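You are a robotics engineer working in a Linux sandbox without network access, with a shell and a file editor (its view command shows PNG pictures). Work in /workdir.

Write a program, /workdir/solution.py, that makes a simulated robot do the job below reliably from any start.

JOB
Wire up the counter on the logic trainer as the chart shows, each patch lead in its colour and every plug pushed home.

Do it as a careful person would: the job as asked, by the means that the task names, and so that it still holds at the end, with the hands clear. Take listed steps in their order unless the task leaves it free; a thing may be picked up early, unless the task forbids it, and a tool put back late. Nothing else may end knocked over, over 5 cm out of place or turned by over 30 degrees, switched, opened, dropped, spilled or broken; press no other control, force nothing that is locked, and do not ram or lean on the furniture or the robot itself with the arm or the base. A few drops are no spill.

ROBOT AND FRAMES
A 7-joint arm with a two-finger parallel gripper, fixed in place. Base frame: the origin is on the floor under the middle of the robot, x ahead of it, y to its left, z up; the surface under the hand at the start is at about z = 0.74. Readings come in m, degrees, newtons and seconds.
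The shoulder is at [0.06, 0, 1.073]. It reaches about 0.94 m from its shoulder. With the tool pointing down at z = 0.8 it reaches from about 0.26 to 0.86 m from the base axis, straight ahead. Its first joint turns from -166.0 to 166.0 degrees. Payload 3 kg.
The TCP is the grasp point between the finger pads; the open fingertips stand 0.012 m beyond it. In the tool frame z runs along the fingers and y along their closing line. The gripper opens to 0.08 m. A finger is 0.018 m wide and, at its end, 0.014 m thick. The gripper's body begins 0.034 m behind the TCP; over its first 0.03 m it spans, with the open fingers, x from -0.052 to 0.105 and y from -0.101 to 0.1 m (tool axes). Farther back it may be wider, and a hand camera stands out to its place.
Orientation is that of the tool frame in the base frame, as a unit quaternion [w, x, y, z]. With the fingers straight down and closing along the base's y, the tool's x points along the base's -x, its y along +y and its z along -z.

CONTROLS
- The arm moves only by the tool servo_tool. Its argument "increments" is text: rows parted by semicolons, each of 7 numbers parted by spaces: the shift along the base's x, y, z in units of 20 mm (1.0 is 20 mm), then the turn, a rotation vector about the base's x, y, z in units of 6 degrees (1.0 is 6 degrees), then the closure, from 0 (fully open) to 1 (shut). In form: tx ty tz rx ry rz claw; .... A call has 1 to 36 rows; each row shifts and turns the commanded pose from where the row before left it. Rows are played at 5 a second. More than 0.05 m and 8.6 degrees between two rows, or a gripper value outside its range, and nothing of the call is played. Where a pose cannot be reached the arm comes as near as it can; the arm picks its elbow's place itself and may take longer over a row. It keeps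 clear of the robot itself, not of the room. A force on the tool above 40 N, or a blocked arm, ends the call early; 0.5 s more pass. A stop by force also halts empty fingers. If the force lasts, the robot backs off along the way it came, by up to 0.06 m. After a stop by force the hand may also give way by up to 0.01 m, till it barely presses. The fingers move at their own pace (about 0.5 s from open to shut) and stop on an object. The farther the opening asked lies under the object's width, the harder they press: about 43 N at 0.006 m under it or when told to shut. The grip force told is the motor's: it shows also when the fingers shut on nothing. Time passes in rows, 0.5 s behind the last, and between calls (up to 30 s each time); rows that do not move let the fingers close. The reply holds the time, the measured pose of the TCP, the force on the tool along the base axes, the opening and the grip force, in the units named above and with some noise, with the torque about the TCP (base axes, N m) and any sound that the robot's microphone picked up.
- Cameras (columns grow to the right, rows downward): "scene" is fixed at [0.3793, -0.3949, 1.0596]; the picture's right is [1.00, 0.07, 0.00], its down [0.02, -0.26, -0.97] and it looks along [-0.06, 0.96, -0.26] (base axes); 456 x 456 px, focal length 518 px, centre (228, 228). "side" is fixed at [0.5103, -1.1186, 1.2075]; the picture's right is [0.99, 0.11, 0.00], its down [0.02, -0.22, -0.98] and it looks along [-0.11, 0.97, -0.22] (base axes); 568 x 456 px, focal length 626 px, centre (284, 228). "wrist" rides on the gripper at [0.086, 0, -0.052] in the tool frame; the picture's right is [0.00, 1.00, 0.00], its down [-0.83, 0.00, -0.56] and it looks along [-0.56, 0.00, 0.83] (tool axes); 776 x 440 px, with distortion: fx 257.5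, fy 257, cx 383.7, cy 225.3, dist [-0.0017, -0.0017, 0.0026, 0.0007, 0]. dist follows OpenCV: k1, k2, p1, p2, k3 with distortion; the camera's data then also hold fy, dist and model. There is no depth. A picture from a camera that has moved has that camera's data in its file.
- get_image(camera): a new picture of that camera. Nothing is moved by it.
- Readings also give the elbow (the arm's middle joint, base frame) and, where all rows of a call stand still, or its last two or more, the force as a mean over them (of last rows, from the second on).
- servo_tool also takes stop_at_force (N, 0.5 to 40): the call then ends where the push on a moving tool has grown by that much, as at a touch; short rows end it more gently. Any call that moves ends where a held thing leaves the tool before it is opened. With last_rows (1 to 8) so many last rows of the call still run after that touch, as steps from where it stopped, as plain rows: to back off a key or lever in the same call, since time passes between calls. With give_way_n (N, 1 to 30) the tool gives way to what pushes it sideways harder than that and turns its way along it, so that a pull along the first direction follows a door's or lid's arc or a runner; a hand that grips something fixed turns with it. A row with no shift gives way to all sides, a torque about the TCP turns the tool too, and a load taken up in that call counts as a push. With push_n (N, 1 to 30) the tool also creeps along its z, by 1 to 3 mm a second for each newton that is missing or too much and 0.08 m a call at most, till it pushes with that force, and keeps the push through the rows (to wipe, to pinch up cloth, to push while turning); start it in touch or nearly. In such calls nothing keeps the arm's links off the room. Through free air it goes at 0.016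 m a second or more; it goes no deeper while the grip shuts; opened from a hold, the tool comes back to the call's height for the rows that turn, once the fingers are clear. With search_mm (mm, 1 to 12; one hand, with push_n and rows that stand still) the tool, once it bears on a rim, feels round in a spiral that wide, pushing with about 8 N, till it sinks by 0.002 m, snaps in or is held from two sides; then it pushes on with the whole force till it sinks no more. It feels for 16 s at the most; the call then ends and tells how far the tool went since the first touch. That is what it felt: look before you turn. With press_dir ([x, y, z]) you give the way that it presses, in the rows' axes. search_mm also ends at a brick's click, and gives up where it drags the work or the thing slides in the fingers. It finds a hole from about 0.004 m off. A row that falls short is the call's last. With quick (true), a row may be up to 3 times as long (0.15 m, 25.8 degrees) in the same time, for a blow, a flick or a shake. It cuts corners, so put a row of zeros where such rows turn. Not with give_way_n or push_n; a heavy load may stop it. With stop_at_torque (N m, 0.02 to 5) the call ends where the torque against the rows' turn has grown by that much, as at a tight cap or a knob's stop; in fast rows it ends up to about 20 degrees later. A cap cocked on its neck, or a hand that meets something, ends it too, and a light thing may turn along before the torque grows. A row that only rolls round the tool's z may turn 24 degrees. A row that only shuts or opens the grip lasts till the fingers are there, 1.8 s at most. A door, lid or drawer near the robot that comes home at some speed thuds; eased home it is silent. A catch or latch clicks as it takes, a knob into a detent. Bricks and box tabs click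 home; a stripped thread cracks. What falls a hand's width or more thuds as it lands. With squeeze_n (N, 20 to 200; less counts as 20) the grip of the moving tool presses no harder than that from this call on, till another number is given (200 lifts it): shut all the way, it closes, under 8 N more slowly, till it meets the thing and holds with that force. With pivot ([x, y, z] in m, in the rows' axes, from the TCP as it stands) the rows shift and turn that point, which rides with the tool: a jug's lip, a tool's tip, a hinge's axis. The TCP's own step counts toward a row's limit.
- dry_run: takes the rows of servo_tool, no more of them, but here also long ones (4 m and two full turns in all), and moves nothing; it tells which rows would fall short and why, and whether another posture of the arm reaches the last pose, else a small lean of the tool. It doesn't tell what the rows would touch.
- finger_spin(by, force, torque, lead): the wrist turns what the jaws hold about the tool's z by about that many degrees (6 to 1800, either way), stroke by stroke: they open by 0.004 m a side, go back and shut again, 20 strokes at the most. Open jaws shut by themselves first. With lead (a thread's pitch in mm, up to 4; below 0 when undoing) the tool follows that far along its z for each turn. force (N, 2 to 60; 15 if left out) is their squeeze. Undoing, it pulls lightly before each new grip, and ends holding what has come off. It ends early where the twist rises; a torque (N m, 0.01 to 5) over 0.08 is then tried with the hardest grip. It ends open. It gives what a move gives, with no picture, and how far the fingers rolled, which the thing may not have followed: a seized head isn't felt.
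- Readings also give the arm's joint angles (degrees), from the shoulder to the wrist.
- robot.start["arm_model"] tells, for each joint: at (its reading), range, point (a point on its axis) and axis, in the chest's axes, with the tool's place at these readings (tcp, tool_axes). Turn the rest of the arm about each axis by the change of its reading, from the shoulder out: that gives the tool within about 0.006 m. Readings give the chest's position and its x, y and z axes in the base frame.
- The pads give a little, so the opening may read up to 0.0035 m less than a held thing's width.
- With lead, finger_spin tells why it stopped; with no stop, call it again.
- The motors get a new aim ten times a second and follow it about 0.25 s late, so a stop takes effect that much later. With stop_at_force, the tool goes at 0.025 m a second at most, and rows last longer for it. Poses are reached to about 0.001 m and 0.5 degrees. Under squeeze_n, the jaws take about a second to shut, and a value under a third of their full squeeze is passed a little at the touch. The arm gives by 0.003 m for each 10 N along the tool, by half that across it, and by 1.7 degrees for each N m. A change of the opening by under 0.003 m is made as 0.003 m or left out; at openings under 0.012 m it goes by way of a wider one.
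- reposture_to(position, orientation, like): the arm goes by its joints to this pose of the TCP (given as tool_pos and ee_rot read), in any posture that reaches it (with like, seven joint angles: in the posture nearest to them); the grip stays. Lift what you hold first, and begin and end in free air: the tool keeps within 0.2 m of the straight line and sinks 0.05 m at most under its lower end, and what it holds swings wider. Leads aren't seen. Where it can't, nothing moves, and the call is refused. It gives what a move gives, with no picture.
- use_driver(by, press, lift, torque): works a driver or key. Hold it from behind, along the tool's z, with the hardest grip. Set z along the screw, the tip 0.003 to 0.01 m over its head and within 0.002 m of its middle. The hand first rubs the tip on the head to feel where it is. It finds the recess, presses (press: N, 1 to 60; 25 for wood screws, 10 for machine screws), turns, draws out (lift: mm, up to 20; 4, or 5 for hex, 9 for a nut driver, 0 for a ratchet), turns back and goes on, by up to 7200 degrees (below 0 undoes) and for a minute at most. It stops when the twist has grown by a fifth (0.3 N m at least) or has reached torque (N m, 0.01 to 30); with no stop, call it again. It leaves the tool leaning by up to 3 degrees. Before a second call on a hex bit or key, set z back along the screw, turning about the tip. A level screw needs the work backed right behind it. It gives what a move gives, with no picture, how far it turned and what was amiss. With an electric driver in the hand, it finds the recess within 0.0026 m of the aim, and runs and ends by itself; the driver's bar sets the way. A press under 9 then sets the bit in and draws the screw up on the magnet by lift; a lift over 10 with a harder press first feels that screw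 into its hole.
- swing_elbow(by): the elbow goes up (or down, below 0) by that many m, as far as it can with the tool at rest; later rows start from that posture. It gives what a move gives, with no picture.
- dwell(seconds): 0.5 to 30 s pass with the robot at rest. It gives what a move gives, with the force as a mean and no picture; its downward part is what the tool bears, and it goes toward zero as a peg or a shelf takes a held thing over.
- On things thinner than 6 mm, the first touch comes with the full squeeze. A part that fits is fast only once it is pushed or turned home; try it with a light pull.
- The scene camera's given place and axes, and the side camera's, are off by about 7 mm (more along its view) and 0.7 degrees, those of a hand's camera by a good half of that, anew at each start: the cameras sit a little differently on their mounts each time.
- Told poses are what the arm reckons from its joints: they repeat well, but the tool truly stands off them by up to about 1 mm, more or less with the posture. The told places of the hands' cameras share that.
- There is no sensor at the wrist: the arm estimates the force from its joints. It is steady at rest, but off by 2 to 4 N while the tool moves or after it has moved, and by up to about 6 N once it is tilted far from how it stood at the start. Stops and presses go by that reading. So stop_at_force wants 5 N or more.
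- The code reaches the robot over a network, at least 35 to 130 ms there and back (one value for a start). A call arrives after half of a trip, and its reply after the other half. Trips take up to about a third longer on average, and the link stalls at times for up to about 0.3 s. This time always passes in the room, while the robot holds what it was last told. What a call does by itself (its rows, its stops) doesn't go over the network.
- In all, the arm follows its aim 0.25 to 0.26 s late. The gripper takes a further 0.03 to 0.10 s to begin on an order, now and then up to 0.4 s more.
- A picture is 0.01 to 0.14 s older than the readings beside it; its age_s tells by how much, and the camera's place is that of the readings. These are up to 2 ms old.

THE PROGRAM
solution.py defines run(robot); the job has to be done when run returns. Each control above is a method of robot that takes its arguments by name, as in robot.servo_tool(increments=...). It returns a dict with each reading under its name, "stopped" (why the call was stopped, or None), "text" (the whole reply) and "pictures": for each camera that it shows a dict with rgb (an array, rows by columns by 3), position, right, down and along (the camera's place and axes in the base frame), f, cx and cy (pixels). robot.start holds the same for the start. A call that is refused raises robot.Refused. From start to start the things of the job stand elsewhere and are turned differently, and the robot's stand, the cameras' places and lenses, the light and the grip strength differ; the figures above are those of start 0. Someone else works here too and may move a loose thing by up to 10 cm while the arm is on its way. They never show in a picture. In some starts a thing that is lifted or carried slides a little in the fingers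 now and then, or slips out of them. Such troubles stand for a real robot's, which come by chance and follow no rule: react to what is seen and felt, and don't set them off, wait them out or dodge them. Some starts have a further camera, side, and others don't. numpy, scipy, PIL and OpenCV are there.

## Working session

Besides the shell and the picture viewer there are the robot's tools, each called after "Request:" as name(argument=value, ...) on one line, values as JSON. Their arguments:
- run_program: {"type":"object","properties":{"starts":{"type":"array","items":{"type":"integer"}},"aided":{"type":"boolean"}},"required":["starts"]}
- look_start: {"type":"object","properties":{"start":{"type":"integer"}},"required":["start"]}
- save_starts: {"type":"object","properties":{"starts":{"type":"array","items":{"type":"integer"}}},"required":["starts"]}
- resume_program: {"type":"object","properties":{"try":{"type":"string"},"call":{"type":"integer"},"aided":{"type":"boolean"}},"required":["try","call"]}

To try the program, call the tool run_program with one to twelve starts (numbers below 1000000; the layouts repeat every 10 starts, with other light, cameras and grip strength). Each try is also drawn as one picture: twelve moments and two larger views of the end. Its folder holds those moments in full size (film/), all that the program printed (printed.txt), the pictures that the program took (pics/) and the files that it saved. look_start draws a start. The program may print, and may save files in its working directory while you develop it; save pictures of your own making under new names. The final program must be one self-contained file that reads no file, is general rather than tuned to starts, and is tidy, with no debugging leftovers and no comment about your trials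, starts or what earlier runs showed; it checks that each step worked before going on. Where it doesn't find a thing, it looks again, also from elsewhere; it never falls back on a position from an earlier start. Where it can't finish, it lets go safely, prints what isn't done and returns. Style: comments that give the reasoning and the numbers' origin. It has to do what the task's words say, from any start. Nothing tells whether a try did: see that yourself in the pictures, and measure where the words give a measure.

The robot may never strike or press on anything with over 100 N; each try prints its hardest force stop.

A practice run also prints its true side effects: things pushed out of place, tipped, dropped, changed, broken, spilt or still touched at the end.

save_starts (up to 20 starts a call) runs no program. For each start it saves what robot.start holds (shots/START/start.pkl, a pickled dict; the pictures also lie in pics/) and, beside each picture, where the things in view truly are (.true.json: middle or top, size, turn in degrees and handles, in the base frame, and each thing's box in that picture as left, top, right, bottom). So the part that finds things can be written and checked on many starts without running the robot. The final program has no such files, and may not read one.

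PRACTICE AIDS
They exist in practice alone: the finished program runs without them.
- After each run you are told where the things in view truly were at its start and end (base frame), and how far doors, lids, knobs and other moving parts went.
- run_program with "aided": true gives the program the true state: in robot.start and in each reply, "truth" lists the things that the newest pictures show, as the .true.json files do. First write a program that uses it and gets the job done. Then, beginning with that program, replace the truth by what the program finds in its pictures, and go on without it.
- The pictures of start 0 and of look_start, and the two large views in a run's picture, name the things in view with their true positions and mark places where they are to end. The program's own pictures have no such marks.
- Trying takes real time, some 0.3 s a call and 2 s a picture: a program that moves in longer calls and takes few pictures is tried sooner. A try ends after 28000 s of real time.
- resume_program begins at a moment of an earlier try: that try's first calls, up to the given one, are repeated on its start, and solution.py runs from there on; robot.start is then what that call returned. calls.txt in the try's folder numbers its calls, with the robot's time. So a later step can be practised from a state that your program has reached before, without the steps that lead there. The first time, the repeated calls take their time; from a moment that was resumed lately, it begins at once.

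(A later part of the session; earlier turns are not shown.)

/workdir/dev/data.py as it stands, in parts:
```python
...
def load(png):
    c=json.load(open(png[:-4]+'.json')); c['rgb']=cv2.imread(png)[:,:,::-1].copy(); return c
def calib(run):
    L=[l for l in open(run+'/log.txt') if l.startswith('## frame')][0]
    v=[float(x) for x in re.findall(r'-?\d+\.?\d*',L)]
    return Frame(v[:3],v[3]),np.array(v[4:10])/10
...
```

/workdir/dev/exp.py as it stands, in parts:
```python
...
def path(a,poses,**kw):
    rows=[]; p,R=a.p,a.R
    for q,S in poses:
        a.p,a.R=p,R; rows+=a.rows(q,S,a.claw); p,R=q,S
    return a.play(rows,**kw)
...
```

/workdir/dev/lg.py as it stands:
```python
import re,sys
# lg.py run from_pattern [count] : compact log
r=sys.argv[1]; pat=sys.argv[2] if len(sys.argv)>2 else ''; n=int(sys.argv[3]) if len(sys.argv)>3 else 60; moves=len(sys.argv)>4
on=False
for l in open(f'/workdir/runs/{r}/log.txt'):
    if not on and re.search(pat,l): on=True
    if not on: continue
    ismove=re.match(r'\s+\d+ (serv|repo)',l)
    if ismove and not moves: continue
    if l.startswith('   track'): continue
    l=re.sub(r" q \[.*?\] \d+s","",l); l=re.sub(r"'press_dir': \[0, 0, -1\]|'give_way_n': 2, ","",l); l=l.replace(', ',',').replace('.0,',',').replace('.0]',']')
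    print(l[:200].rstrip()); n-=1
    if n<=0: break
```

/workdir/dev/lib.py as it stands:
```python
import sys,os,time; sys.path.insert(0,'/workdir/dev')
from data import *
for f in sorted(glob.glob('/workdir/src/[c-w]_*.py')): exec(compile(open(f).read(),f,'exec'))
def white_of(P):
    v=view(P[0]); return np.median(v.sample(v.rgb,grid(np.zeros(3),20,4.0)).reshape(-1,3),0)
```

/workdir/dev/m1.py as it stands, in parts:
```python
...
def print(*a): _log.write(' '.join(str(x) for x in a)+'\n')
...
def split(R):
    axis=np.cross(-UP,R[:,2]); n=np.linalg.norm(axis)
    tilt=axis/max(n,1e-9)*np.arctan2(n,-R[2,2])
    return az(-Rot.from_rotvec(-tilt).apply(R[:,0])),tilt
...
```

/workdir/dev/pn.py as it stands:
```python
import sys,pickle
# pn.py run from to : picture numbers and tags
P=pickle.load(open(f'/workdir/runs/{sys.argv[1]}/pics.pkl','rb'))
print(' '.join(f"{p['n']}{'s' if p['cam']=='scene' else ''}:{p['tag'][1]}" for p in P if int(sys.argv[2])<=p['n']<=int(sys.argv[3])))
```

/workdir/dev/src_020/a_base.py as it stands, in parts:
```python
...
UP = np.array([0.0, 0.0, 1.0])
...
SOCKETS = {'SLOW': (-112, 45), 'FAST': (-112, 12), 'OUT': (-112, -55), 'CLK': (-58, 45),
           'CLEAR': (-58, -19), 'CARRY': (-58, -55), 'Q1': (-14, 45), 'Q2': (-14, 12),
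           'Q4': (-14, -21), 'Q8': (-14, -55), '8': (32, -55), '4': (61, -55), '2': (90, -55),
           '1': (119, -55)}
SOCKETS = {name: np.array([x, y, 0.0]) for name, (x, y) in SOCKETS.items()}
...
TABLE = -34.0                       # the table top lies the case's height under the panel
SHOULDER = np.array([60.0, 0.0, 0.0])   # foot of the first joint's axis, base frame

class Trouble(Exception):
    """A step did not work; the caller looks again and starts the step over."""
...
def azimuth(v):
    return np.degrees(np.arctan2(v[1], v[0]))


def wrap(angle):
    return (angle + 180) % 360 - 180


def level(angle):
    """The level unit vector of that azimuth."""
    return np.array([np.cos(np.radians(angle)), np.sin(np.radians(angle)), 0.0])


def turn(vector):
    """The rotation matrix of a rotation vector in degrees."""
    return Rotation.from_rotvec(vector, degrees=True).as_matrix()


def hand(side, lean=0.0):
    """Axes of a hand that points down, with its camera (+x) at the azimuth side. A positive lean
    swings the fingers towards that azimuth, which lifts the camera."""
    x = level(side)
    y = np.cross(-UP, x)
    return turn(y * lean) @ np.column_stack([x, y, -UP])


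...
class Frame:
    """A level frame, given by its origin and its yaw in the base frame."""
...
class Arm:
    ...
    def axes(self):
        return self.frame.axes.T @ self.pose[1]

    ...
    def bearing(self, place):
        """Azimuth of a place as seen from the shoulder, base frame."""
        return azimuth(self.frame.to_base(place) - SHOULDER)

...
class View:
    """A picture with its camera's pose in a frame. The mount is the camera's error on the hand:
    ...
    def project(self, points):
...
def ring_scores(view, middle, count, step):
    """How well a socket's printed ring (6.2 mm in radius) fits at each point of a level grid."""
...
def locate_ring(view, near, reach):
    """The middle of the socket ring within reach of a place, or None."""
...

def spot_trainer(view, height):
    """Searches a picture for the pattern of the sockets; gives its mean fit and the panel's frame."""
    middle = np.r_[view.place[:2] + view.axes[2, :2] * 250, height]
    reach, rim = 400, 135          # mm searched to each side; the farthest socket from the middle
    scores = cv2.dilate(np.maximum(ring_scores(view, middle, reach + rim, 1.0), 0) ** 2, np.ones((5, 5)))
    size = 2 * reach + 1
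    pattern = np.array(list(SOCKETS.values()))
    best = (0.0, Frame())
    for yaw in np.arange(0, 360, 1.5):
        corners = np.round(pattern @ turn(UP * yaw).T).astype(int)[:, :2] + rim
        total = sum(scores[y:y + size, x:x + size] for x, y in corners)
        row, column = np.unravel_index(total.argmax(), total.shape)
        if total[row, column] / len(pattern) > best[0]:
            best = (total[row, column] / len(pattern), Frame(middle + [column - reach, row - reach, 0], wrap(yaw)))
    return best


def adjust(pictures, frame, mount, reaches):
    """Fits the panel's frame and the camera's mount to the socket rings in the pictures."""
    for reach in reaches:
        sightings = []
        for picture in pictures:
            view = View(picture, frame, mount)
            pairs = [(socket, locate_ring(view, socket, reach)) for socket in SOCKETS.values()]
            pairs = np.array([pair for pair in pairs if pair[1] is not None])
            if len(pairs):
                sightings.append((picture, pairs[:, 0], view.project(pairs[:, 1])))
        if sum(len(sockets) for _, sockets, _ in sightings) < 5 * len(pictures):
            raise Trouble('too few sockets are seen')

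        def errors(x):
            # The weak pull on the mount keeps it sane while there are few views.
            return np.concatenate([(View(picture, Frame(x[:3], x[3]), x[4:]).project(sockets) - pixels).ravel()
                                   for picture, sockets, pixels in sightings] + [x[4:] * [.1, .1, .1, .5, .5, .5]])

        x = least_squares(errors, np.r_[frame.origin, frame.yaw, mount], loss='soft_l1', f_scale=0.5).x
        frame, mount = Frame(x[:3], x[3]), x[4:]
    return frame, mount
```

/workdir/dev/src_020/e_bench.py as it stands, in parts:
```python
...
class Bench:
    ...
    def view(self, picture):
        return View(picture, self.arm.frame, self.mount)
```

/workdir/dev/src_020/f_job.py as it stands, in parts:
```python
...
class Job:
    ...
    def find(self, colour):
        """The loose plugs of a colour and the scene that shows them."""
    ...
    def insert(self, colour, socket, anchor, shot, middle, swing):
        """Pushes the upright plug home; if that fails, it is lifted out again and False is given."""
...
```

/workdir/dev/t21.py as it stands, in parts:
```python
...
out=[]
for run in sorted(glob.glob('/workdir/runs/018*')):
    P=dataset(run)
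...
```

View /workdir/view/out.png

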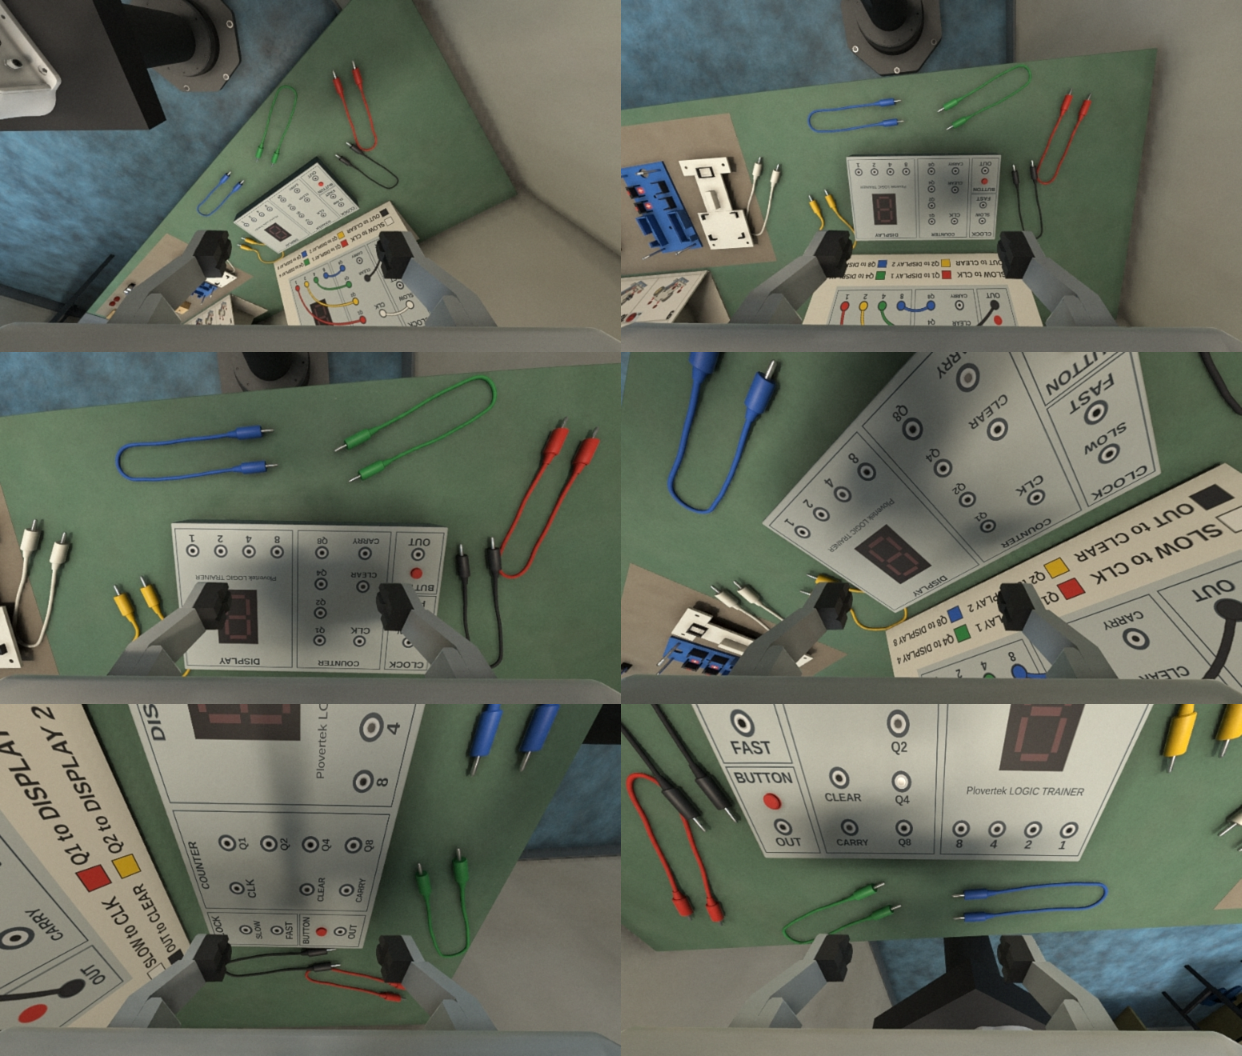

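```bash
cd /workdir; cat > dev/t30.py <<'E'
import sys; sys.path.insert(0,'/workdir/dev')
from lib import *
fs=sorted(glob.glob('/workdir/runs/020_start49/pics/*wrist*.png')); pics=[load(f) for f in fs]
for p in pics:
    fit,fr=spot_trainer(View(p),774); print(round(fit,2),np.round(fr.origin),fr.yaw)
fit,fr=spot_trainer(View(pics[1]),774)
for p in pics[1:]:
    v=View(p,fr); print([ (n,np.round((r-s)[:2],0).tolist()) for n,s in SOCKETS.items() for r in [locate_ring(v,s,10)] if r is not None])
E
python3 dev/t30.py; cat runs/020_start49/printed.txt; ls runs/020_start49; cat runs/020_start49/calls.txt | cut -c1-200
```

```text
0.29 [364. 511. 774.] -51.0
0.43 [372. 507. 774.] -49.5
0.19 [368. 503. 774.] -52.5
0.13 [348. 527. 774.] 130.5
0.12 [302. 538. 774.] 132.0
0.12 [349. 528. 774.] 130.5
[('SLOW', [3.0, -2.0]), ('FAST', [3.0, -0.0]), ('OUT', [1.0, 2.0]), ('CLK', [1.0, -3.0]), ('CLEAR', [0.0, 0.0]), ('CARRY', [-0.0, 2.0]), ('Q1', [-0.0, -3.0]), ('Q2', [-1.0, -2.0]), ('Q4', [-1.0, -1.0]), ('Q8', [-2.0, 1.0]), ('8', [-4.0, 0.0]), ('4', [-5.0, -0.0]), ('2', [-6.0, -1.0]), ('1', [-7.0, -1.0])]
[('OUT', [6.0, 1.0]), ('CLK', [4.0, -6.0]), ('CLEAR', [3.0, -2.0]), ('CARRY', [2.0, 1.0]), ('Q2', [1.0, -5.0]), ('Q4', [0.0, -2.0]), ('Q8', [-0.0, -0.0]), ('4', [-5.0, -1.0]), ('2', [-7.0, -2.0])]
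[]
[]
[]
Not done: no lead is wired, as too few sockets are seen.
calls.txt
film
film.png
log.txt
pics
pics.pkl
printed.txt
solution.py
1 3.0 s reposture_to
2 3.0 s get_image
3 5.4 s servo_tool
4 5.5 s get_image
5 7.3 s servo_tool
6 7.3 s get_image
7 11.3 s servo_tool
8 11.4 s get_image
9 14.4 s servo_tool
10 14.4 s get_image
```

```bash
cd /workdir; grep -h '^## frame' runs/01[78]*/log.txt runs/020*/log.txt | cut -c1-120; python3 - <<'E'
f='src/a_base.py'; s=open(f).read()
def sub(a,b):
    global s
    assert s.count(a)==1,(a,s.count(a)); s=s.replace(a,b)
sub("""            # The weak pull on the mount keeps it sane while there are few views.
            return np.concatenate([(View(picture, Frame(x[:3], x[3]), x[4:]).project(sockets) - pixels).ravel()
                                   for picture, sockets, pixels in sightings] + [x[4:] * [.1, .1, .1, .5, .5, .5]])""",
"""            # Weak pulls on the mount and on the panel's height keep them sane while there are few views.
            pulls = np.r_[x[4:] * [.1, .1, .05, .5, .5, .5], 0.2 * (x[2] - PANEL_HEIGHT)]
            return np.concatenate([(View(picture, Frame(x[:3], x[3]), x[4:]).project(sockets) - pixels).ravel()
                                   for picture, sockets, pixels in sightings] + [pulls])""")
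sub("SHOULDER = np","PANEL_HEIGHT = 740 - TABLE          # base frame, to within a few mm\nSHOULDER = np")
open(f,'w').write(s)
open('src/b_cal.py','w').write('''

def calibrate(arm):
    """From above a roughly known panel, sets the arm's frame on it; gives the camera's mount and the pictures."""
    arm.reposture(np.array([0, -60, 280]), hand(-90, 20))
    pictures = [arm.picture()]
    # The camera may sit 15 mm off along its view, which looks like another height. From here the
    # panel fits by over 0.5, and anything else by under 0.2.
    fit, frame = max((spot_trainer(View(pictures[0]), PANEL_HEIGHT + off) for off in (-15, 0, 15)), key=lambda find: find[0])
    if fit < 0.3:
        raise Trouble('the trainer is not found')
    arm.frame, mount = adjust(pictures, frame, np.zeros(6), (10, 5))
    # Rolling the hand tells the camera's sideways error from the panel's place; leaning it and
    # changing the height tell the rest. Each view's fit foretells the rings of the next.
    for place, side, lean in (((0, -50, 110), -90, 25), ((20, 10, 90), -130, 0),
                              ((-40, -10, 90), 0, 0), ((0, -80, 100), 90, 0)):
        arm.move(place, hand(side, lean))
        pictures.append(arm.picture())
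        arm.frame, mount = adjust(pictures, arm.frame, mount, (13,))
    arm.frame, mount = adjust(pictures, arm.frame, mount, (5, 2.5))
    return mount, pictures


def find_trainer(arm):
    """Looks round till a few sockets are glimpsed and the calibration above them works; gives its result."""
    picture, first = arm.robot.start['pictures']['wrist'], arm.bearing(arm.place)
    for swing in (None, 0, -30, 30, -60, 60):
        if swing is not None:
            arm.frame = Frame()
            arm.move(np.r_[arm.place[:2], max(arm.place[2], 1000)])
            arm.reposture(SHOULDER + 450 * level(first + swing) + 1080 * UP, hand(first + swing + 180, 10))
            picture = arm.picture()
        fit, arm.frame = spot_trainer(View(picture), PANEL_HEIGHT)
        # The panel faces the robot.
        if fit > 0.12 and abs(wrap(arm.frame.yaw + 90 - azimuth(arm.frame.origin - SHOULDER))) < 75:
            with contextlib.suppress(Trouble):
                return calibrate(arm)
    raise Trouble('the trainer is not found')
''')
E
cat > dev/t30.py <<'E'
import sys; sys.path.insert(0,'/workdir/dev')
from lib import *
exec(open('/workdir/src/b_cal.py').read())
class A:
    def __init__(s,p): s.p=list(p)
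    def reposture(s,*a): pass
    move=reposture
    def picture(s): return s.p.pop(0)
rng=np.random.default_rng(int(sys.argv[1]))
for run in sorted(glob.glob('/workdir/runs/020*')+glob.glob('/workdir/runs/018*'))[int(sys.argv[1])::2]:
    fs=sorted(glob.glob(run+'/pics/*wrist*.png'),key=lambda f:int(f.split('/')[-1].split('_')[0])); pics=[load(f) for f in fs[:6]]
    try: fr0,m0=calib(run)
    except: fr0,m0=Frame(),np.zeros(6)
    for k in range(3):
        e=np.zeros(6) if k==0 else m0-np.r_[rng.choice([-8,8],2),rng.choice([-20,20]),rng.choice([-1,1],3)]
        pp=[]
        for p in pics:
            v=View(p,Frame(),e); pp.append(p|dict(position=v.place/1000,right=v.axes[0],down=v.axes[1],along=v.axes[2]))
        a=A(pp[1:]); t=time.time(); g=spot_trainer(View(pp[0]),774)
        try: m,_=calibrate(a); print(run[-2:],'glimpse',round(g[0],2),g[1].yaw,np.round(a.frame.origin-fr0.origin,1),round(a.frame.yaw-fr0.yaw,2),np.round(m+e-m0,1),round(time.time()-t))
        except Trouble as x: print(run[-2:],x,np.round(m0-e))
E
(python3 dev/t30.py 0 > /tmp/y.txt & python3 dev/t30.py 1 > /tmp/r.txt; wait); cat /tmp/y.txt /tmp/r.txt
```

```text
## frame [358.7, 468.3, 773.8] -45.46 mount [-5.1, 57.6, -47.5, 3.4, -2.4, -3.0] chart [-6.2, 128.5]
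## frame [347.5, 608.7, 774.6] -54.44 mount [29.5, -2.8, -45.3, 7.2, -0.6, 3.1] chart [10.9, 118.1]
## frame [371.0, 493.4, 773.8] -50.18 mount [24.1, 10.8, 54.5, 1.2, -5.5, 10.1] chart [15.9, 164.0]
## frame [310.2, 578.7, 774.8] -42.73 mount [27.6, 28.2, 62.4, 1.3, 0.6, 2.7] chart [6.4, 141.7]
## frame [578.8, 301.6, 774.7] -83.1 mount [-0.0, -17.1, 19.5, 0.6, 1.8, -1.2] chart [0.0, 105.0]
## frame [243.5, 608.1, 773.3] -45.03 mount [37.4, 20.4, -9.3, 3.0, -3.2, 1.9] chart [0.0, 129.0]
## frame [412.6, 547.9, 774.1] -51.23 mount [8.6, -24.8, -10.4, -0.3, -0.1, 0.1] chart [8.9, 128.8]
## frame [330.8, 512.9, 774.0] -42.04 mount [-1.9, -27.6, -50.2, 0.7, -4.1, 6.8] chart [-4.4, 124.1]
## frame [287.4, 555.8, 774.3] -47.37 mount [21.3, 8.3, -25.8, 0.7, -4.2, -2.4] chart [7.1, 137.4]
## frame [375.2, 513.5, 773.5] -50.03 mount [13.9, -16.0, 59.8, -0.0, -1.5, 1.6] chart [0.0, 141.0]
## frame [359.1, 469.6, 773.8] -45.18 mount [13.8, 5.3, -28.2, -0.1, 1.7, 2.1] edges [[135.0, 115.0, 275.0], [302.0, 602
## frame [346.5, 609.0, 775.0] -54.48 mount [-23.3, -9.7, -31.0, 3.2, -3.3, -1.0] edges [[129.0, 170.0, 298.0], [296.0, 
## frame [371.5, 493.9, 774.4] -50.34 mount [-26.6, 6.8, -6.0, 2.2, -1.9, -2.8] edges [[137.0, 186.0, 309.0], [292.0, 59
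## frame [310.7, 577.4, 773.2] -42.88 mount [44.8, 23.8, 41.4, -3.1, -0.1, -0.1] edges [[128.0, 150.0, 289.0], [291.0, 5
## frame [579.7, 301.0, 773.3] -83.05 mount [16.9, 7.6, -53.6, 3.8, 0.5, -0.4] edges [[153.0, 129.0, 290.0], [279.0, 577
## frame [245.2, 608.3, 773.9] -44.88 mount [26.3, 15.6, 3.3, 0.6, 2.5, 0.3] edges [[124.0, 132.0, 278.0], [272.0, 572.0
## frame [411.4, 548.9, 774.3] -51.38 mount [43.8, 20.0, 18.6, 0.4, -2.4, 1.4] edges [[103.0, 148.0, 274.0], [284.0, 582
## frame [331.0, 514.1, 773.8] -42.03 mount [22.0, -7.9, 53.6, -0.8, -0.5, 0.0] edges [[128.0, 113.0, 270.0], [300.0, 60
## frame [286.2, 556.0, 773.8] -47.44 mount [31.1, -14.3, 58.7, -0.4, -0.3, -0.6] edges [[123.0, 148.0, 285.0], [290.0, 
## frame [310.5, 578.2, 773.5] -42.77 mount [-16.1, -2.0, 1.9, -2.4, -0.4, 1.9] edges [[128.0, 150.0, 289.0], [291.0, 59
## frame [578.6, 301.3, 773.3] -83.08 mount [4.3, -35.8, 21.5, 3.1, -3.6, 1.2] edges [[152.0, 128.0, 290.0], [280.0, 578
40 glimpse 0.53 -45.0 [ 0.  -0.   0.1] -0.0 [-0.  0. -0.  0.  0. -0.] 9
40 glimpse 0.34 -45.0 [ 0. -0.  0.] 0.0 [ 0.2 -0.2 -0.   0.   0.   0. ] 9
40 glimpse 0.19 -45.0 [ 0.  -0.   0.1] -0.0 [ 0.2 -0.2 -0.  -0.   0.  -0. ] 8
42 glimpse 0.68 -51.0 [-0.  0. -0.] 0.0 [ 0. -0.  0.  0.  0. -0.] 9
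42 glimpse 0.63 -51.0 [-0.   0.  -0.1] -0.0 [-0.3  0.1  0.1  0.  -0.  -0. ] 8
42 glimpse 0.15 129.0 [-0.   0.  -0.1] 0.0 [ 0.3 -0.2  0.1  0.  -0.   0. ] 8
44 glimpse 0.61 -84.0 [-0.  0.  0.] -0.0 [ 0.  0. -0. -0. -0.  0.] 8
44 glimpse 0.22 -81.0 [-0.  0.  0.] -0.0 [-0.2 -0.3  0.  -0.  -0.   0. ] 8
44 glimpse 0.21 -85.5 [-0.   0.   0.1] -0.0 [-0.5 -0.3 -0.1 -0.  -0.  -0. ] 8
46 glimpse 0.73 -51.0 [-0.  0. -0.] -0.0 [-0. -0.  0. -0.  0.  0.] 8
46 glimpse 0.34 -49.5 [-0.  0. -0.] 0.0 [-0.1  0.2 -0.   0.   0.   0. ] 8
46 glimpse 0.68 -52.5 [-0.  0. -0.] -0.0 [ 0.3 -0.2 -0.  -0.   0.   0. ] 8
48 glimpse 0.64 -48.0 [-0.  0. -0.] 0.0 [ 0. -0.  0.  0.  0. -0.] 8
48 glimpse 0.24 130.5 [-0.   0.  -0.1] 0.0 [ 0.5 -0.2  0.3  0.   0.  -0. ] 8
48 glimpse 0.13 -48.0 [-0.   0.  -0.1] 0.0 [ 0.5 -0.5  0.   0.  -0.  -0. ] 8
53 glimpse 0.72 -43.5 [ 0. -0.  0.] 0.0 [-0.  0. -0.  0. -0. -0.] 9
53 glimpse 0.5 -40.5 [ 0. -0.  0.] 0.01 [-0.5 -0.1  0.3  0.  -0.  -0. ] 8
53 glimpse 0.68 -42.0 [ 0. -0.  0.] 0.01 [ 0.2  0.6 -0.3  0.  -0.   0. ] 8
41 glimpse 0.5 -55.5 [-0.  0.  0.] -0.0 [ 0. -0.  0. -0. -0. -0.] 9
41 glimpse 0.53 -54.0 [-0.  0. -0.] -0.0 [0.1 0.1 0.  0.  0.  0. ] 8
41 glimpse 0.21 -52.5 [-0.   0.  -0.1] -0.0 [ 0.3  0.5  0.4  0.  -0.  -0. ] 9
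43 glimpse 0.44 -42.0 [ 0. -0. -0.] 0.0 [-0.  0. -0. -0.  0. -0.] 9
43 glimpse 0.27 -43.5 [ 0. -0. -0.] 0.0 [ 0.5  0.4 -0.   0.   0.  -0. ] 8
43 glimpse 0.22 -45.0 [ 0. -0.  0.] 0.0 [-0.5  0.7 -0.  -0.   0.  -0. ] 8
45 glimpse 0.76 -45.0 [-0. -0. -0.] -0.0 [ 0. -0.  0.  0. -0.  0.] 8
45 glimpse 0.18 -45.0 [-0. -0.  0.] 0.0 [-0.3 -0.2 -0.1 -0.   0.   0. ] 8
45 glimpse 0.51 -43.5 [-0. -0.  0.] 0.0 [ 0.6 -0.5 -0.  -0.   0.   0. ] 8
47 glimpse 0.75 -42.0 [0. 0. 0.] -0.0 [-0. -0.  0.  0. -0.  0.] 8
47 glimpse 0.29 -43.5 [0. 0. 0.] -0.01 [ 0.2 -0.5 -0.3  0.   0.  -0. ] 7
47 glimpse 0.31 -43.5 [ 0.  0. -0.] -0.01 [-0.5  0.5  0.   0.   0.   0. ] 7
49 glimpse 0.29 -51.0 [375.5 513.2 774.3] -50.04 [  2.2   4.2 -12.3   0.3   0.2   0.3] 7
49 the trainer is not found [  8.   8. -20.   1.  -1.   1.]
49 glimpse 0.32 -52.5 [375.5 513.2 774.3] -50.04 [  2.2   3.9 -12.6   0.3   0.2   0.3] 7
54 glimpse 0.26 -84.0 [ 0. -0. -0.] 0.0 [-0.  0. -0.  0.  0.  0.] 7
54 glimpse 0.12 -85.5 [ 0.  -0.  -0.1] 0.0 [-0.1  0.5  0.3  0.   0.  -0. ] 7
54 glimpse 0.07 -126.0 [ 0.  -0.  -0.1] 0.0 [ 0.6 -0.2 -0.2  0.   0.   0. ] 8
```

```bash
cd /workdir; python3 - <<'E'
def sub(a,b):
    global s
    assert s.count(a)==1,(a,s.count(a)); s=s.replace(a,b)
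f='src/a_base.py'; s=open(f).read()
i=s.index('def spot_trainer'); j=s.index('def adjust')
s=s[:i]+'''def spot_trainer(view):
    """Searches a picture for the pattern of the sockets; gives its mean fit and the panel's frame."""
    reach, rim = 400, 135          # mm searched to each side; the farthest socket from the middle
    size = 2 * reach + 1
    pattern = np.array(list(SOCKETS.values()))
    best = (0.0, Frame())
    # The camera may sit 15 mm off along its view, which makes the panel seem higher or lower.
    for height in PANEL_HEIGHT + np.array([-15, 0, 15]):
        middle = np.r_[view.place[:2] + view.axes[2, :2] * 250, height]
        scores = cv2.dilate(np.maximum(ring_scores(view, middle, reach + rim, 1.0), 0) ** 2, np.ones((5, 5)))
        for yaw in np.arange(0, 360, 1.5):
            corners = np.round(pattern @ turn(UP * yaw).T).astype(int)[:, :2] + rim
            fits = sum(scores[y:y + size, x:x + size] for x, y in corners) / len(pattern)
            row, column = np.unravel_index(fits.argmax(), fits.shape)
            if fits[row, column] > best[0]:
                best = (fits[row, column], Frame(middle + [column - reach, row - reach, 0], wrap(yaw)))
    return best


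'''+s[j:]
open(f,'w').write(s)
f='src/b_cal.py'; s=open(f).read()
sub("""    # The camera may sit 15 mm off along its view, which looks like another height. From here the
    # panel fits by over 0.5, and anything else by under 0.2.
    fit, frame = max((spot_trainer(View(pictures[0]), PANEL_HEIGHT + off) for off in (-15, 0, 15)), key=lambda find: find[0])
    if fit < 0.3:
""","""    fit, frame = spot_trainer(View(pictures[0]))
    if fit < 0.3:       # from here the panel fits by over 0.5, and anything else by under 0.2
""")
sub("spot_trainer(View(picture), PANEL_HEIGHT)","spot_trainer(View(picture))")
open(f,'w').write(s)
E
python3 dev/lg.py 020_start46 '===== red Q1 0' 34; echo; python3 dev/lg.py 020_start48 '===== red 1 1' 62 m | tail -32
```

```text
## ===== red Q1 0
   plugs red [(0.99,[-286,-100,-28],-105,0),(0.99,[-252,-110,-28],-106,0),(0.3,[-236,-53,-29],75,0)]
   plugs red [(1.01,[-286,-101,-27],-106,1),(1,[-252,-110,-27],-107,3)]
## grasp [-249,-101.2,-19.9] 1.27 -107.0 0.0 24 -10 crowd 1
## table c [25.2,-0.3,82.2] tilt 90 | [([-286,-102,-28],-105,0),([-251,-111,-28],-107,0)]
## hang c [8.7,-0.1,8.6] tilt 92 | [([-343,-125,95],-117,84),([-307,-78,375],47,-2)]
## laid c [7.8,-0.1,8.9] tilt 92 | [([-335,-118,-25],-129,18),([-206,38,142],47,-2)]
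   seen 0.85 prior 87.14 beta 93.14 c [10.3,0.7,7.7] lane [-140,13,0]
## before c [9.7,1.2,8.7] tilt 92 | [([-333,-110,-25],-106,17),([-180,13,62],0,-2)]
   flat True [-2.6,0.4,21.6] side 0
## upright c [-3,1.3,21.7] tilt 8 | [([-329,-82,-25],-125,18),([-168,12,54],-2,82)]
   swing 6.66
## swing 6.66
## upright c [-2.5,1.4,21.6] tilt 8 | [([-327,-82,-25],-133,18),([-167,-13,69],-2,82)]
## hover c [-2.9,1.2,21] tilt 8 | [([-206,-36,-25],-144,18),([-14,44,39],-2,82)]
   touch [-2.3,0.6,21.2] side 0 ring [-0.2,-0.1,0]
   felt (0,0) depth 0.9 hand [-0.2,0.2,0.9]
   felt (2.5,0) depth -0.1 hand [3.5,0.5,0.1]
   felt (-2.5,0) depth 1.0 hand [-2.1,-0.2,1.4]
   felt (5,0) depth -0.6 hand [4.3,0.2,0]
   felt (-5,0) depth -0.8 hand [-4.6,-0,0]
   felt (0,2.5) depth -1.0 hand [-0.4,2.9,0]
   felt (0,-2.5) depth -1.2 hand [-0.1,-2.7,0]
## in  c [-3,1.6,20.8] tilt 9 | [([-206,-36,-25],-135,18),([-16,48,25],-2,81)]
   sprang 0.2 [1.1,0.8,-0.1]
## TROUBLE red Q1 it does not go home
## hang c [-4.5,0,21.8] tilt 9 | [([-339,-124,135],-119,86),([-310,-86,363],45,81)]
## laid c [-4.4,-0.3,21.5] tilt 10 | [([-321,-66,-22],-135,26),([-213,28,129],27,80)]
## put c [-88.2,1.8,154.3] tilt 120 | [([-343,-70,-28],-88,0),([-219,19,-28],-135,0)]
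## ===== red Q1 1
   plugs red [(1,[-342,-70,-26],-85,-6),(0.99,[-220,20,-28],45,5),(0.38,[-248,0,-26],-155,-7)]
   plugs red [(1.01,[-220,20,-27],44,1),(0.52,[-214,22,-13],71,57),(0.42,[-253,2,-24],-34,-4)]
## grasp [-227,12.8,-19.1] 6.56 64.0 10.0 25 -10 crowd 0
## table c [26.6,1.9,85.5] tilt 90 | [([-343,-70,-28],-88,0),([-219,19,-28],-135,0)]

  297 serv 562.3 [125.1,-61.5,51.4] -45 0 F [-0.6,-1.8,-0.3] w 10.9
   touch [-3.2,-0.8,19.1] side -45 ring [-0.1,0.4,0]
  299 serv 563.9 [120.8,-56.1,54.4] -45 0 F [-1.4,-0.2,-0.7] w 10.9
  300 serv 567.6 [120.6,-56.5,34.8] -45 0 F [-0.3,-1.4,0.2] w 10.9 {'stop_at_force': 7} {'stopped': "stopped in row 14: the force on the tool changed by as much as was asked; the commanded pose now li
   felt (0,0) depth 8.8 hand [-0.7,-0.6,8.8]
  301 serv 569.7 [120.5,-56.4,29.6] -45 0 F [-1.3,-3.7,9.2] w 10.9 {'push_n': 12,} {'heard': 'snap'}
   pushed 12 0 snap depth 14.0 F [1.7,3.5,-9.2]
## in snap c [-2.9,-1.4,18.5] tilt 1 | [([-13,45,11],0,90),([119,-54,11],-11,89)]
  303 serv 570.6 [120.4,-56.4,29.6] -45 0 F [-1,-1.5,0.6] w 10.9
  304 serv 571.4 [120.4,-56.4,29.6] -45 0 F [-1.1,-1.7,0.9] w 10.9
   sprang -0.06 [-1.1,-1.7,0.9]
  305 serv 572.4 [121.5,-56.7,29.6] -45 0 F [-1,-2.2,1.1] w 17.9
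  306 serv 573.3 [121.7,-57.3,57.1] -45 0 F [-0.3,0.3,-6.8] w 17.7
  307 serv 577.7 [121.1,-56.5,152.6] -45 0 F [-0.9,0.2,-0.1] w 17.9 {'stop_at_force': 6} {'heard': 'pop'}
## up c [-26.6,4.7,146.4] tilt 90 | [([-13,45,11],0,90),([99,-41,6],-98,0)]
  309 repo 580.2 [-110.4,-70.2,150.4] -90 0 F [0.7,-0.3,0.6] w 17.9
  311 serv 582.4 [-0.2,-30,149.1] -90 0 F [0.3,0.3,-0.6] w 17.9
  313 serv 584.5 [111.7,-68.8,150.6] -90 0 F [-0.6,0.5,0.5] w 17.9
## EMPTY 1
## ===== red 1 2
  315 repo 587.1 [-220.5,-140.4,220.4] -90 0 F [-0.3,-0,0.4] w 17.9
  317 serv 589.1 [1.5,-139.6,219.7] -90 0 F [-2,0.2,0] w 17.9
  319 serv 591.0 [200.8,-138.9,220.1] -90 0 F [-0.6,-0.1,-0.4] w 17.9
  321 serv 592.8 [200.7,11,219.1] -90 0 F [-1.5,0,0.3] w 17.9
  323 serv 594.8 [-0,10.2,220] -90 0 F [-0.5,-0.9,-0.2] w 17.9
  325 serv 596.8 [-219.4,10.9,220.1] -90 0 F [-0.7,-0,0.7] w 17.9
   plugs red [(0.87,[98,-42,6],82,0),(0.33,[39,-79,10],160,-7),(0.32,[74,-87,4],-16,13)]
   plugs yellow [(0.81,[197,21,-28],-64,-4),(0.78,[229,37,-28],-63,-2),(0.32,[173,83,-29],104,0)]
   plugs white [(0.87,[270,-85,-27],-80,-1),(0.83,[305,-79,-27],-80,-1),(0.53,[372,64,-21],83,5)]
   plugs black [(0.87,[-129,-151,-28],168,-3),(0.83,[88,-120,-28],44,-2)]
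  327 repo 618.8 [43,-57.3,165] -90 0 F [-0.9,0.4,0.3] w 17.9
  329 serv 620.2 [153.7,-25.9,164.9] -90 0 F [-1.7,-0.9,0.6] w 17.9
```

```bash
cd /workdir; cat dev/full.py dev/sc.py | head -50; python3 dev/pn.py 020_start48 280 335
```

```text
import sys; sys.path.insert(0,'/workdir/dev')
from lib import *
cols,sc=int(sys.argv[1]),float(sys.argv[2]); tiles=[]
for a in sys.argv[3:]:
    run,ns=a.split(':'); P={p['n']:p for p in dataset('/workdir/runs/'+run)}
    for n in map(int,ns.split(',')):
        p=P[n]; v=view(p); im=np.clip(v.rgb[:,:,::-1]*1.4,0,255).astype(np.uint8)
        im=cv2.resize(im,None,fx=sc,fy=sc,interpolation=cv2.INTER_AREA if sc<1 else cv2.INTER_CUBIC)
        cv2.putText(im,f"{run[-2:]} {n} {p['tag']} {np.round(p['place']).astype(int).tolist()} {side_and_tilt(p['axes'])[0]:.0f}",(3,14),0,.45,(0,255,255),1); tiles.append(im)
h=max(i.shape[0] for i in tiles); w=max(i.shape[1] for i in tiles)
tiles=[cv2.copyMakeBorder(i,0,h-i.shape[0],0,w-i.shape[1],0) for i in tiles]
while len(tiles)%cols: tiles.append(np.zeros((h,w,3),np.uint8))
cv2.imwrite('/workdir/view/out.png',np.vstack([np.hstack(tiles[i:i+cols]) for i in range(0,len(tiles),cols)]))
import sys; sys.path.insert(0,'/workdir/dev')
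from lib import *
# sc.py cols run:n,n  : scene pictures cropped round the trainer (wrist pictures scaled)
cols=int(sys.argv[1]); tiles=[]; W,H=520,400
for a in sys.argv[2:]:
    run,ns=a.split(':'); P={p['n']:p for p in dataset('/workdir/runs/'+run)}
    for n in map(int,ns.split(',')):
        p=P[n]; v=view(p); im=v.rgb[:,:,::-1].copy()
        if p['cam']=='scene':
            c=v.project(np.array([-40,-40,50.])); im=cv2.getRectSubPix(im,(W//2,H//2),(float(c[0]),float(c[1]))); im=cv2.resize(im,(W,H),interpolation=cv2.INTER_CUBIC)
        else: im=im[:H,384-W//2:384+W//2].copy()
        cv2.putText(im,f"{run[-2:]} {n} {p['tag']} {np.round(p['place']).astype(int).tolist()}",(3,14),0,.45,(0,255,255),1); tiles.append(im)
while len(tiles)%cols: tiles.append(tiles[0]*0)
cv2.imwrite('/workdir/view/out.png',np.vstack([np.hstack(tiles[i:i+cols]) for i in range(0,len(tiles),cols)]))
285:before 292:upright 294:hover 298:touch 302:in 308s:up 310:check 312:check 314:check 316:find 318:find 320:find 322:find 324:find 326:find 328:find 330:find 332:find 334:near
```

```bash
cd /workdir; python3 dev/full.py 2 0.85 020_start48:294,298,302,314; python3 dev/lg.py 020_start48 'unplug Q1 0' 40 m | cut -c1-170
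```

```text
## unplug Q1 0 [-16.1,45.7,27.4]
  357 serv 667.9 [-15.9,46,27.2] 0 0 F [-0,-2.4,2.9] w 10.9 {'squeeze_n': 200}
  358 serv 670.5 [-14.2,44.7,36.6] -1 1 F [0.4,-3.6,-16.6] w 10.7 {'give_way_n': 3}
## pulled [1.8,-1.3,9.4] [0.4,-3.6,-16.6]
  359 serv 672.1 [-15.6,47.6,30.2] -1 1 F [1.4,0.1,-12.3] w 10.5
  360 serv 674.0 [-15.5,48,30.5] -1 1 F [-1.8,-1.1,0.2] w 17.9
  361 serv 674.9 [-17.7,47,64.8] 0 1 F [-0.6,0.1,-0.6] w 17.9
  362 serv 679.1 [-17.6,47.9,149.8] 0 1 F [-0.7,-1.1,1.1] w 17.9 {'stop_at_force': 6}
  363 repo 681.0 [-14.3,45,150] 45 0 F [-0.9,-1.3,0.2] w 17.9
  364 serv 682.9 [-13.7,44.3,85.4] 45 0 F [-1.1,-0.6,1.1] w 17.9
## trainer slid [0.9,1.7,0] -0.78 0.71
  366 serv 686.1 [-15.4,46.7,26] 45 0 F [-1.2,-0.6,1.1] w 17.9 {'stop_at_force': 8}
## unplug Q1 45 [-15.4,46.7,26]
  367 serv 687.1 [-14.6,46,25.9] 45 0 F [0.8,-2.5,1.5] w 11.1 {'squeeze_n': 200}
  368 serv 689.7 [-14.5,43.8,36.7] 45 0 F [0.7,-2.9,-15.5] w 11.1 {'give_way_n': 3}
## pulled [0.1,-2.3,10.8] [0.7,-2.9,-15.5]
  369 serv 691.5 [-14.7,46.6,29] 45 0 F [-0.2,-2.5,-12] w 11.1
  370 serv 693.9 [-14.8,47.3,27] 45 0 F [-0.2,0.6,1.4] w 18.0
  371 serv 694.9 [-14.6,48.2,63.4] 45 1 F [-1.1,0.1,0.3] w 18.0
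  372 serv 699.1 [-14.7,48.7,150.6] 45 1 F [-0.9,-0.7,-0.6] w 18.0 {'stop_at_force': 6}
  373 repo 701.9 [-14.1,45,150.5] -45 0 F [-0.3,-0.4,0.7] w 18.0
  374 serv 703.9 [-13.8,45.1,84.5] -45 0 F [-0.9,0.3,0] w 18.0
  376 serv 707.1 [-14.4,45.7,28.3] -45 0 F [-1.6,-1.2,3] w 18.2 {'stop_at_force': 8}
## unplug Q1 -45 [-14.4,45.7,28.3]
  377 serv 712.7 [-14.9,45.3,28.1] -45 0 F [-1.7,-2.8,3.6] w 12.2 {'squeeze_n': 200}
  378 serv 715.3 [-14.2,44.7,39.1] -45 1 F [-1.8,-3.5,-14.1] w 11.7 {'give_way_n': 3}
## pulled [0.7,-0.6,11] [-1.8,-3.5,-14.1]
  379 serv 717.0 [-16.7,51,44.5] -45 1 F [-2.7,3.1,12.3] w 10.9  {'heard': 'pop'}
  380 serv 718.0 [-14.3,46.4,64.6] -45 0 F [-0.6,-0.8,0.3] w 10.9
  381 serv 725.8 [-17.2,48.9,240.4] -45 0 F [-1.1,-0.6,-0.2] w 10.9 {'stop_at_force': 7}
  382 serv 732.2 [-19.3,50.4,383] -45 0 F [-1.5,-0.4,-1.4] w 10.9 {'stop_at_force': 7}
  383 serv 733.8 [-19.4,50.5,384.5] -45 0 F [-1.1,-1.1,-1.1] w 10.9
  384 serv 737.7 [-314.6,-83.4,384.7] 48 0 F [-0.2,-0.4,-1.4] w 10.9
## hang c [8,0.2,21.5] tilt 22 | [([-309,-78,363],88,68),([-253,-70,127],-158,43)]
  386 serv 743.0 [-210.5,31.2,150.2] 48 0 F [-1.4,-0.5,0.4] w 10.9
## laid c [8.1,1.2,21] tilt 23 | [([-204,37,129],88,67),([-234,-33,-28],157,0)]
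  388 serv 746.1 [-220,19.2,34.1] 48 30 F [1.6,-1.4,0.3] w 10.9
  389 serv 749.5 [-221.2,18.7,-16.4] 48 30 F [-0.7,-1.1,3.2] w 10.5 {'stop_at_force': 6}
  390 serv 750.5 [-219.7,19.3,-17.6] 48 30 F [0.6,-1,0.3] w 25.7
  391 serv 751.5 [-219.8,19.1,11.8] 48 30 F [0.3,0.5,-1.8] w 25.7
```

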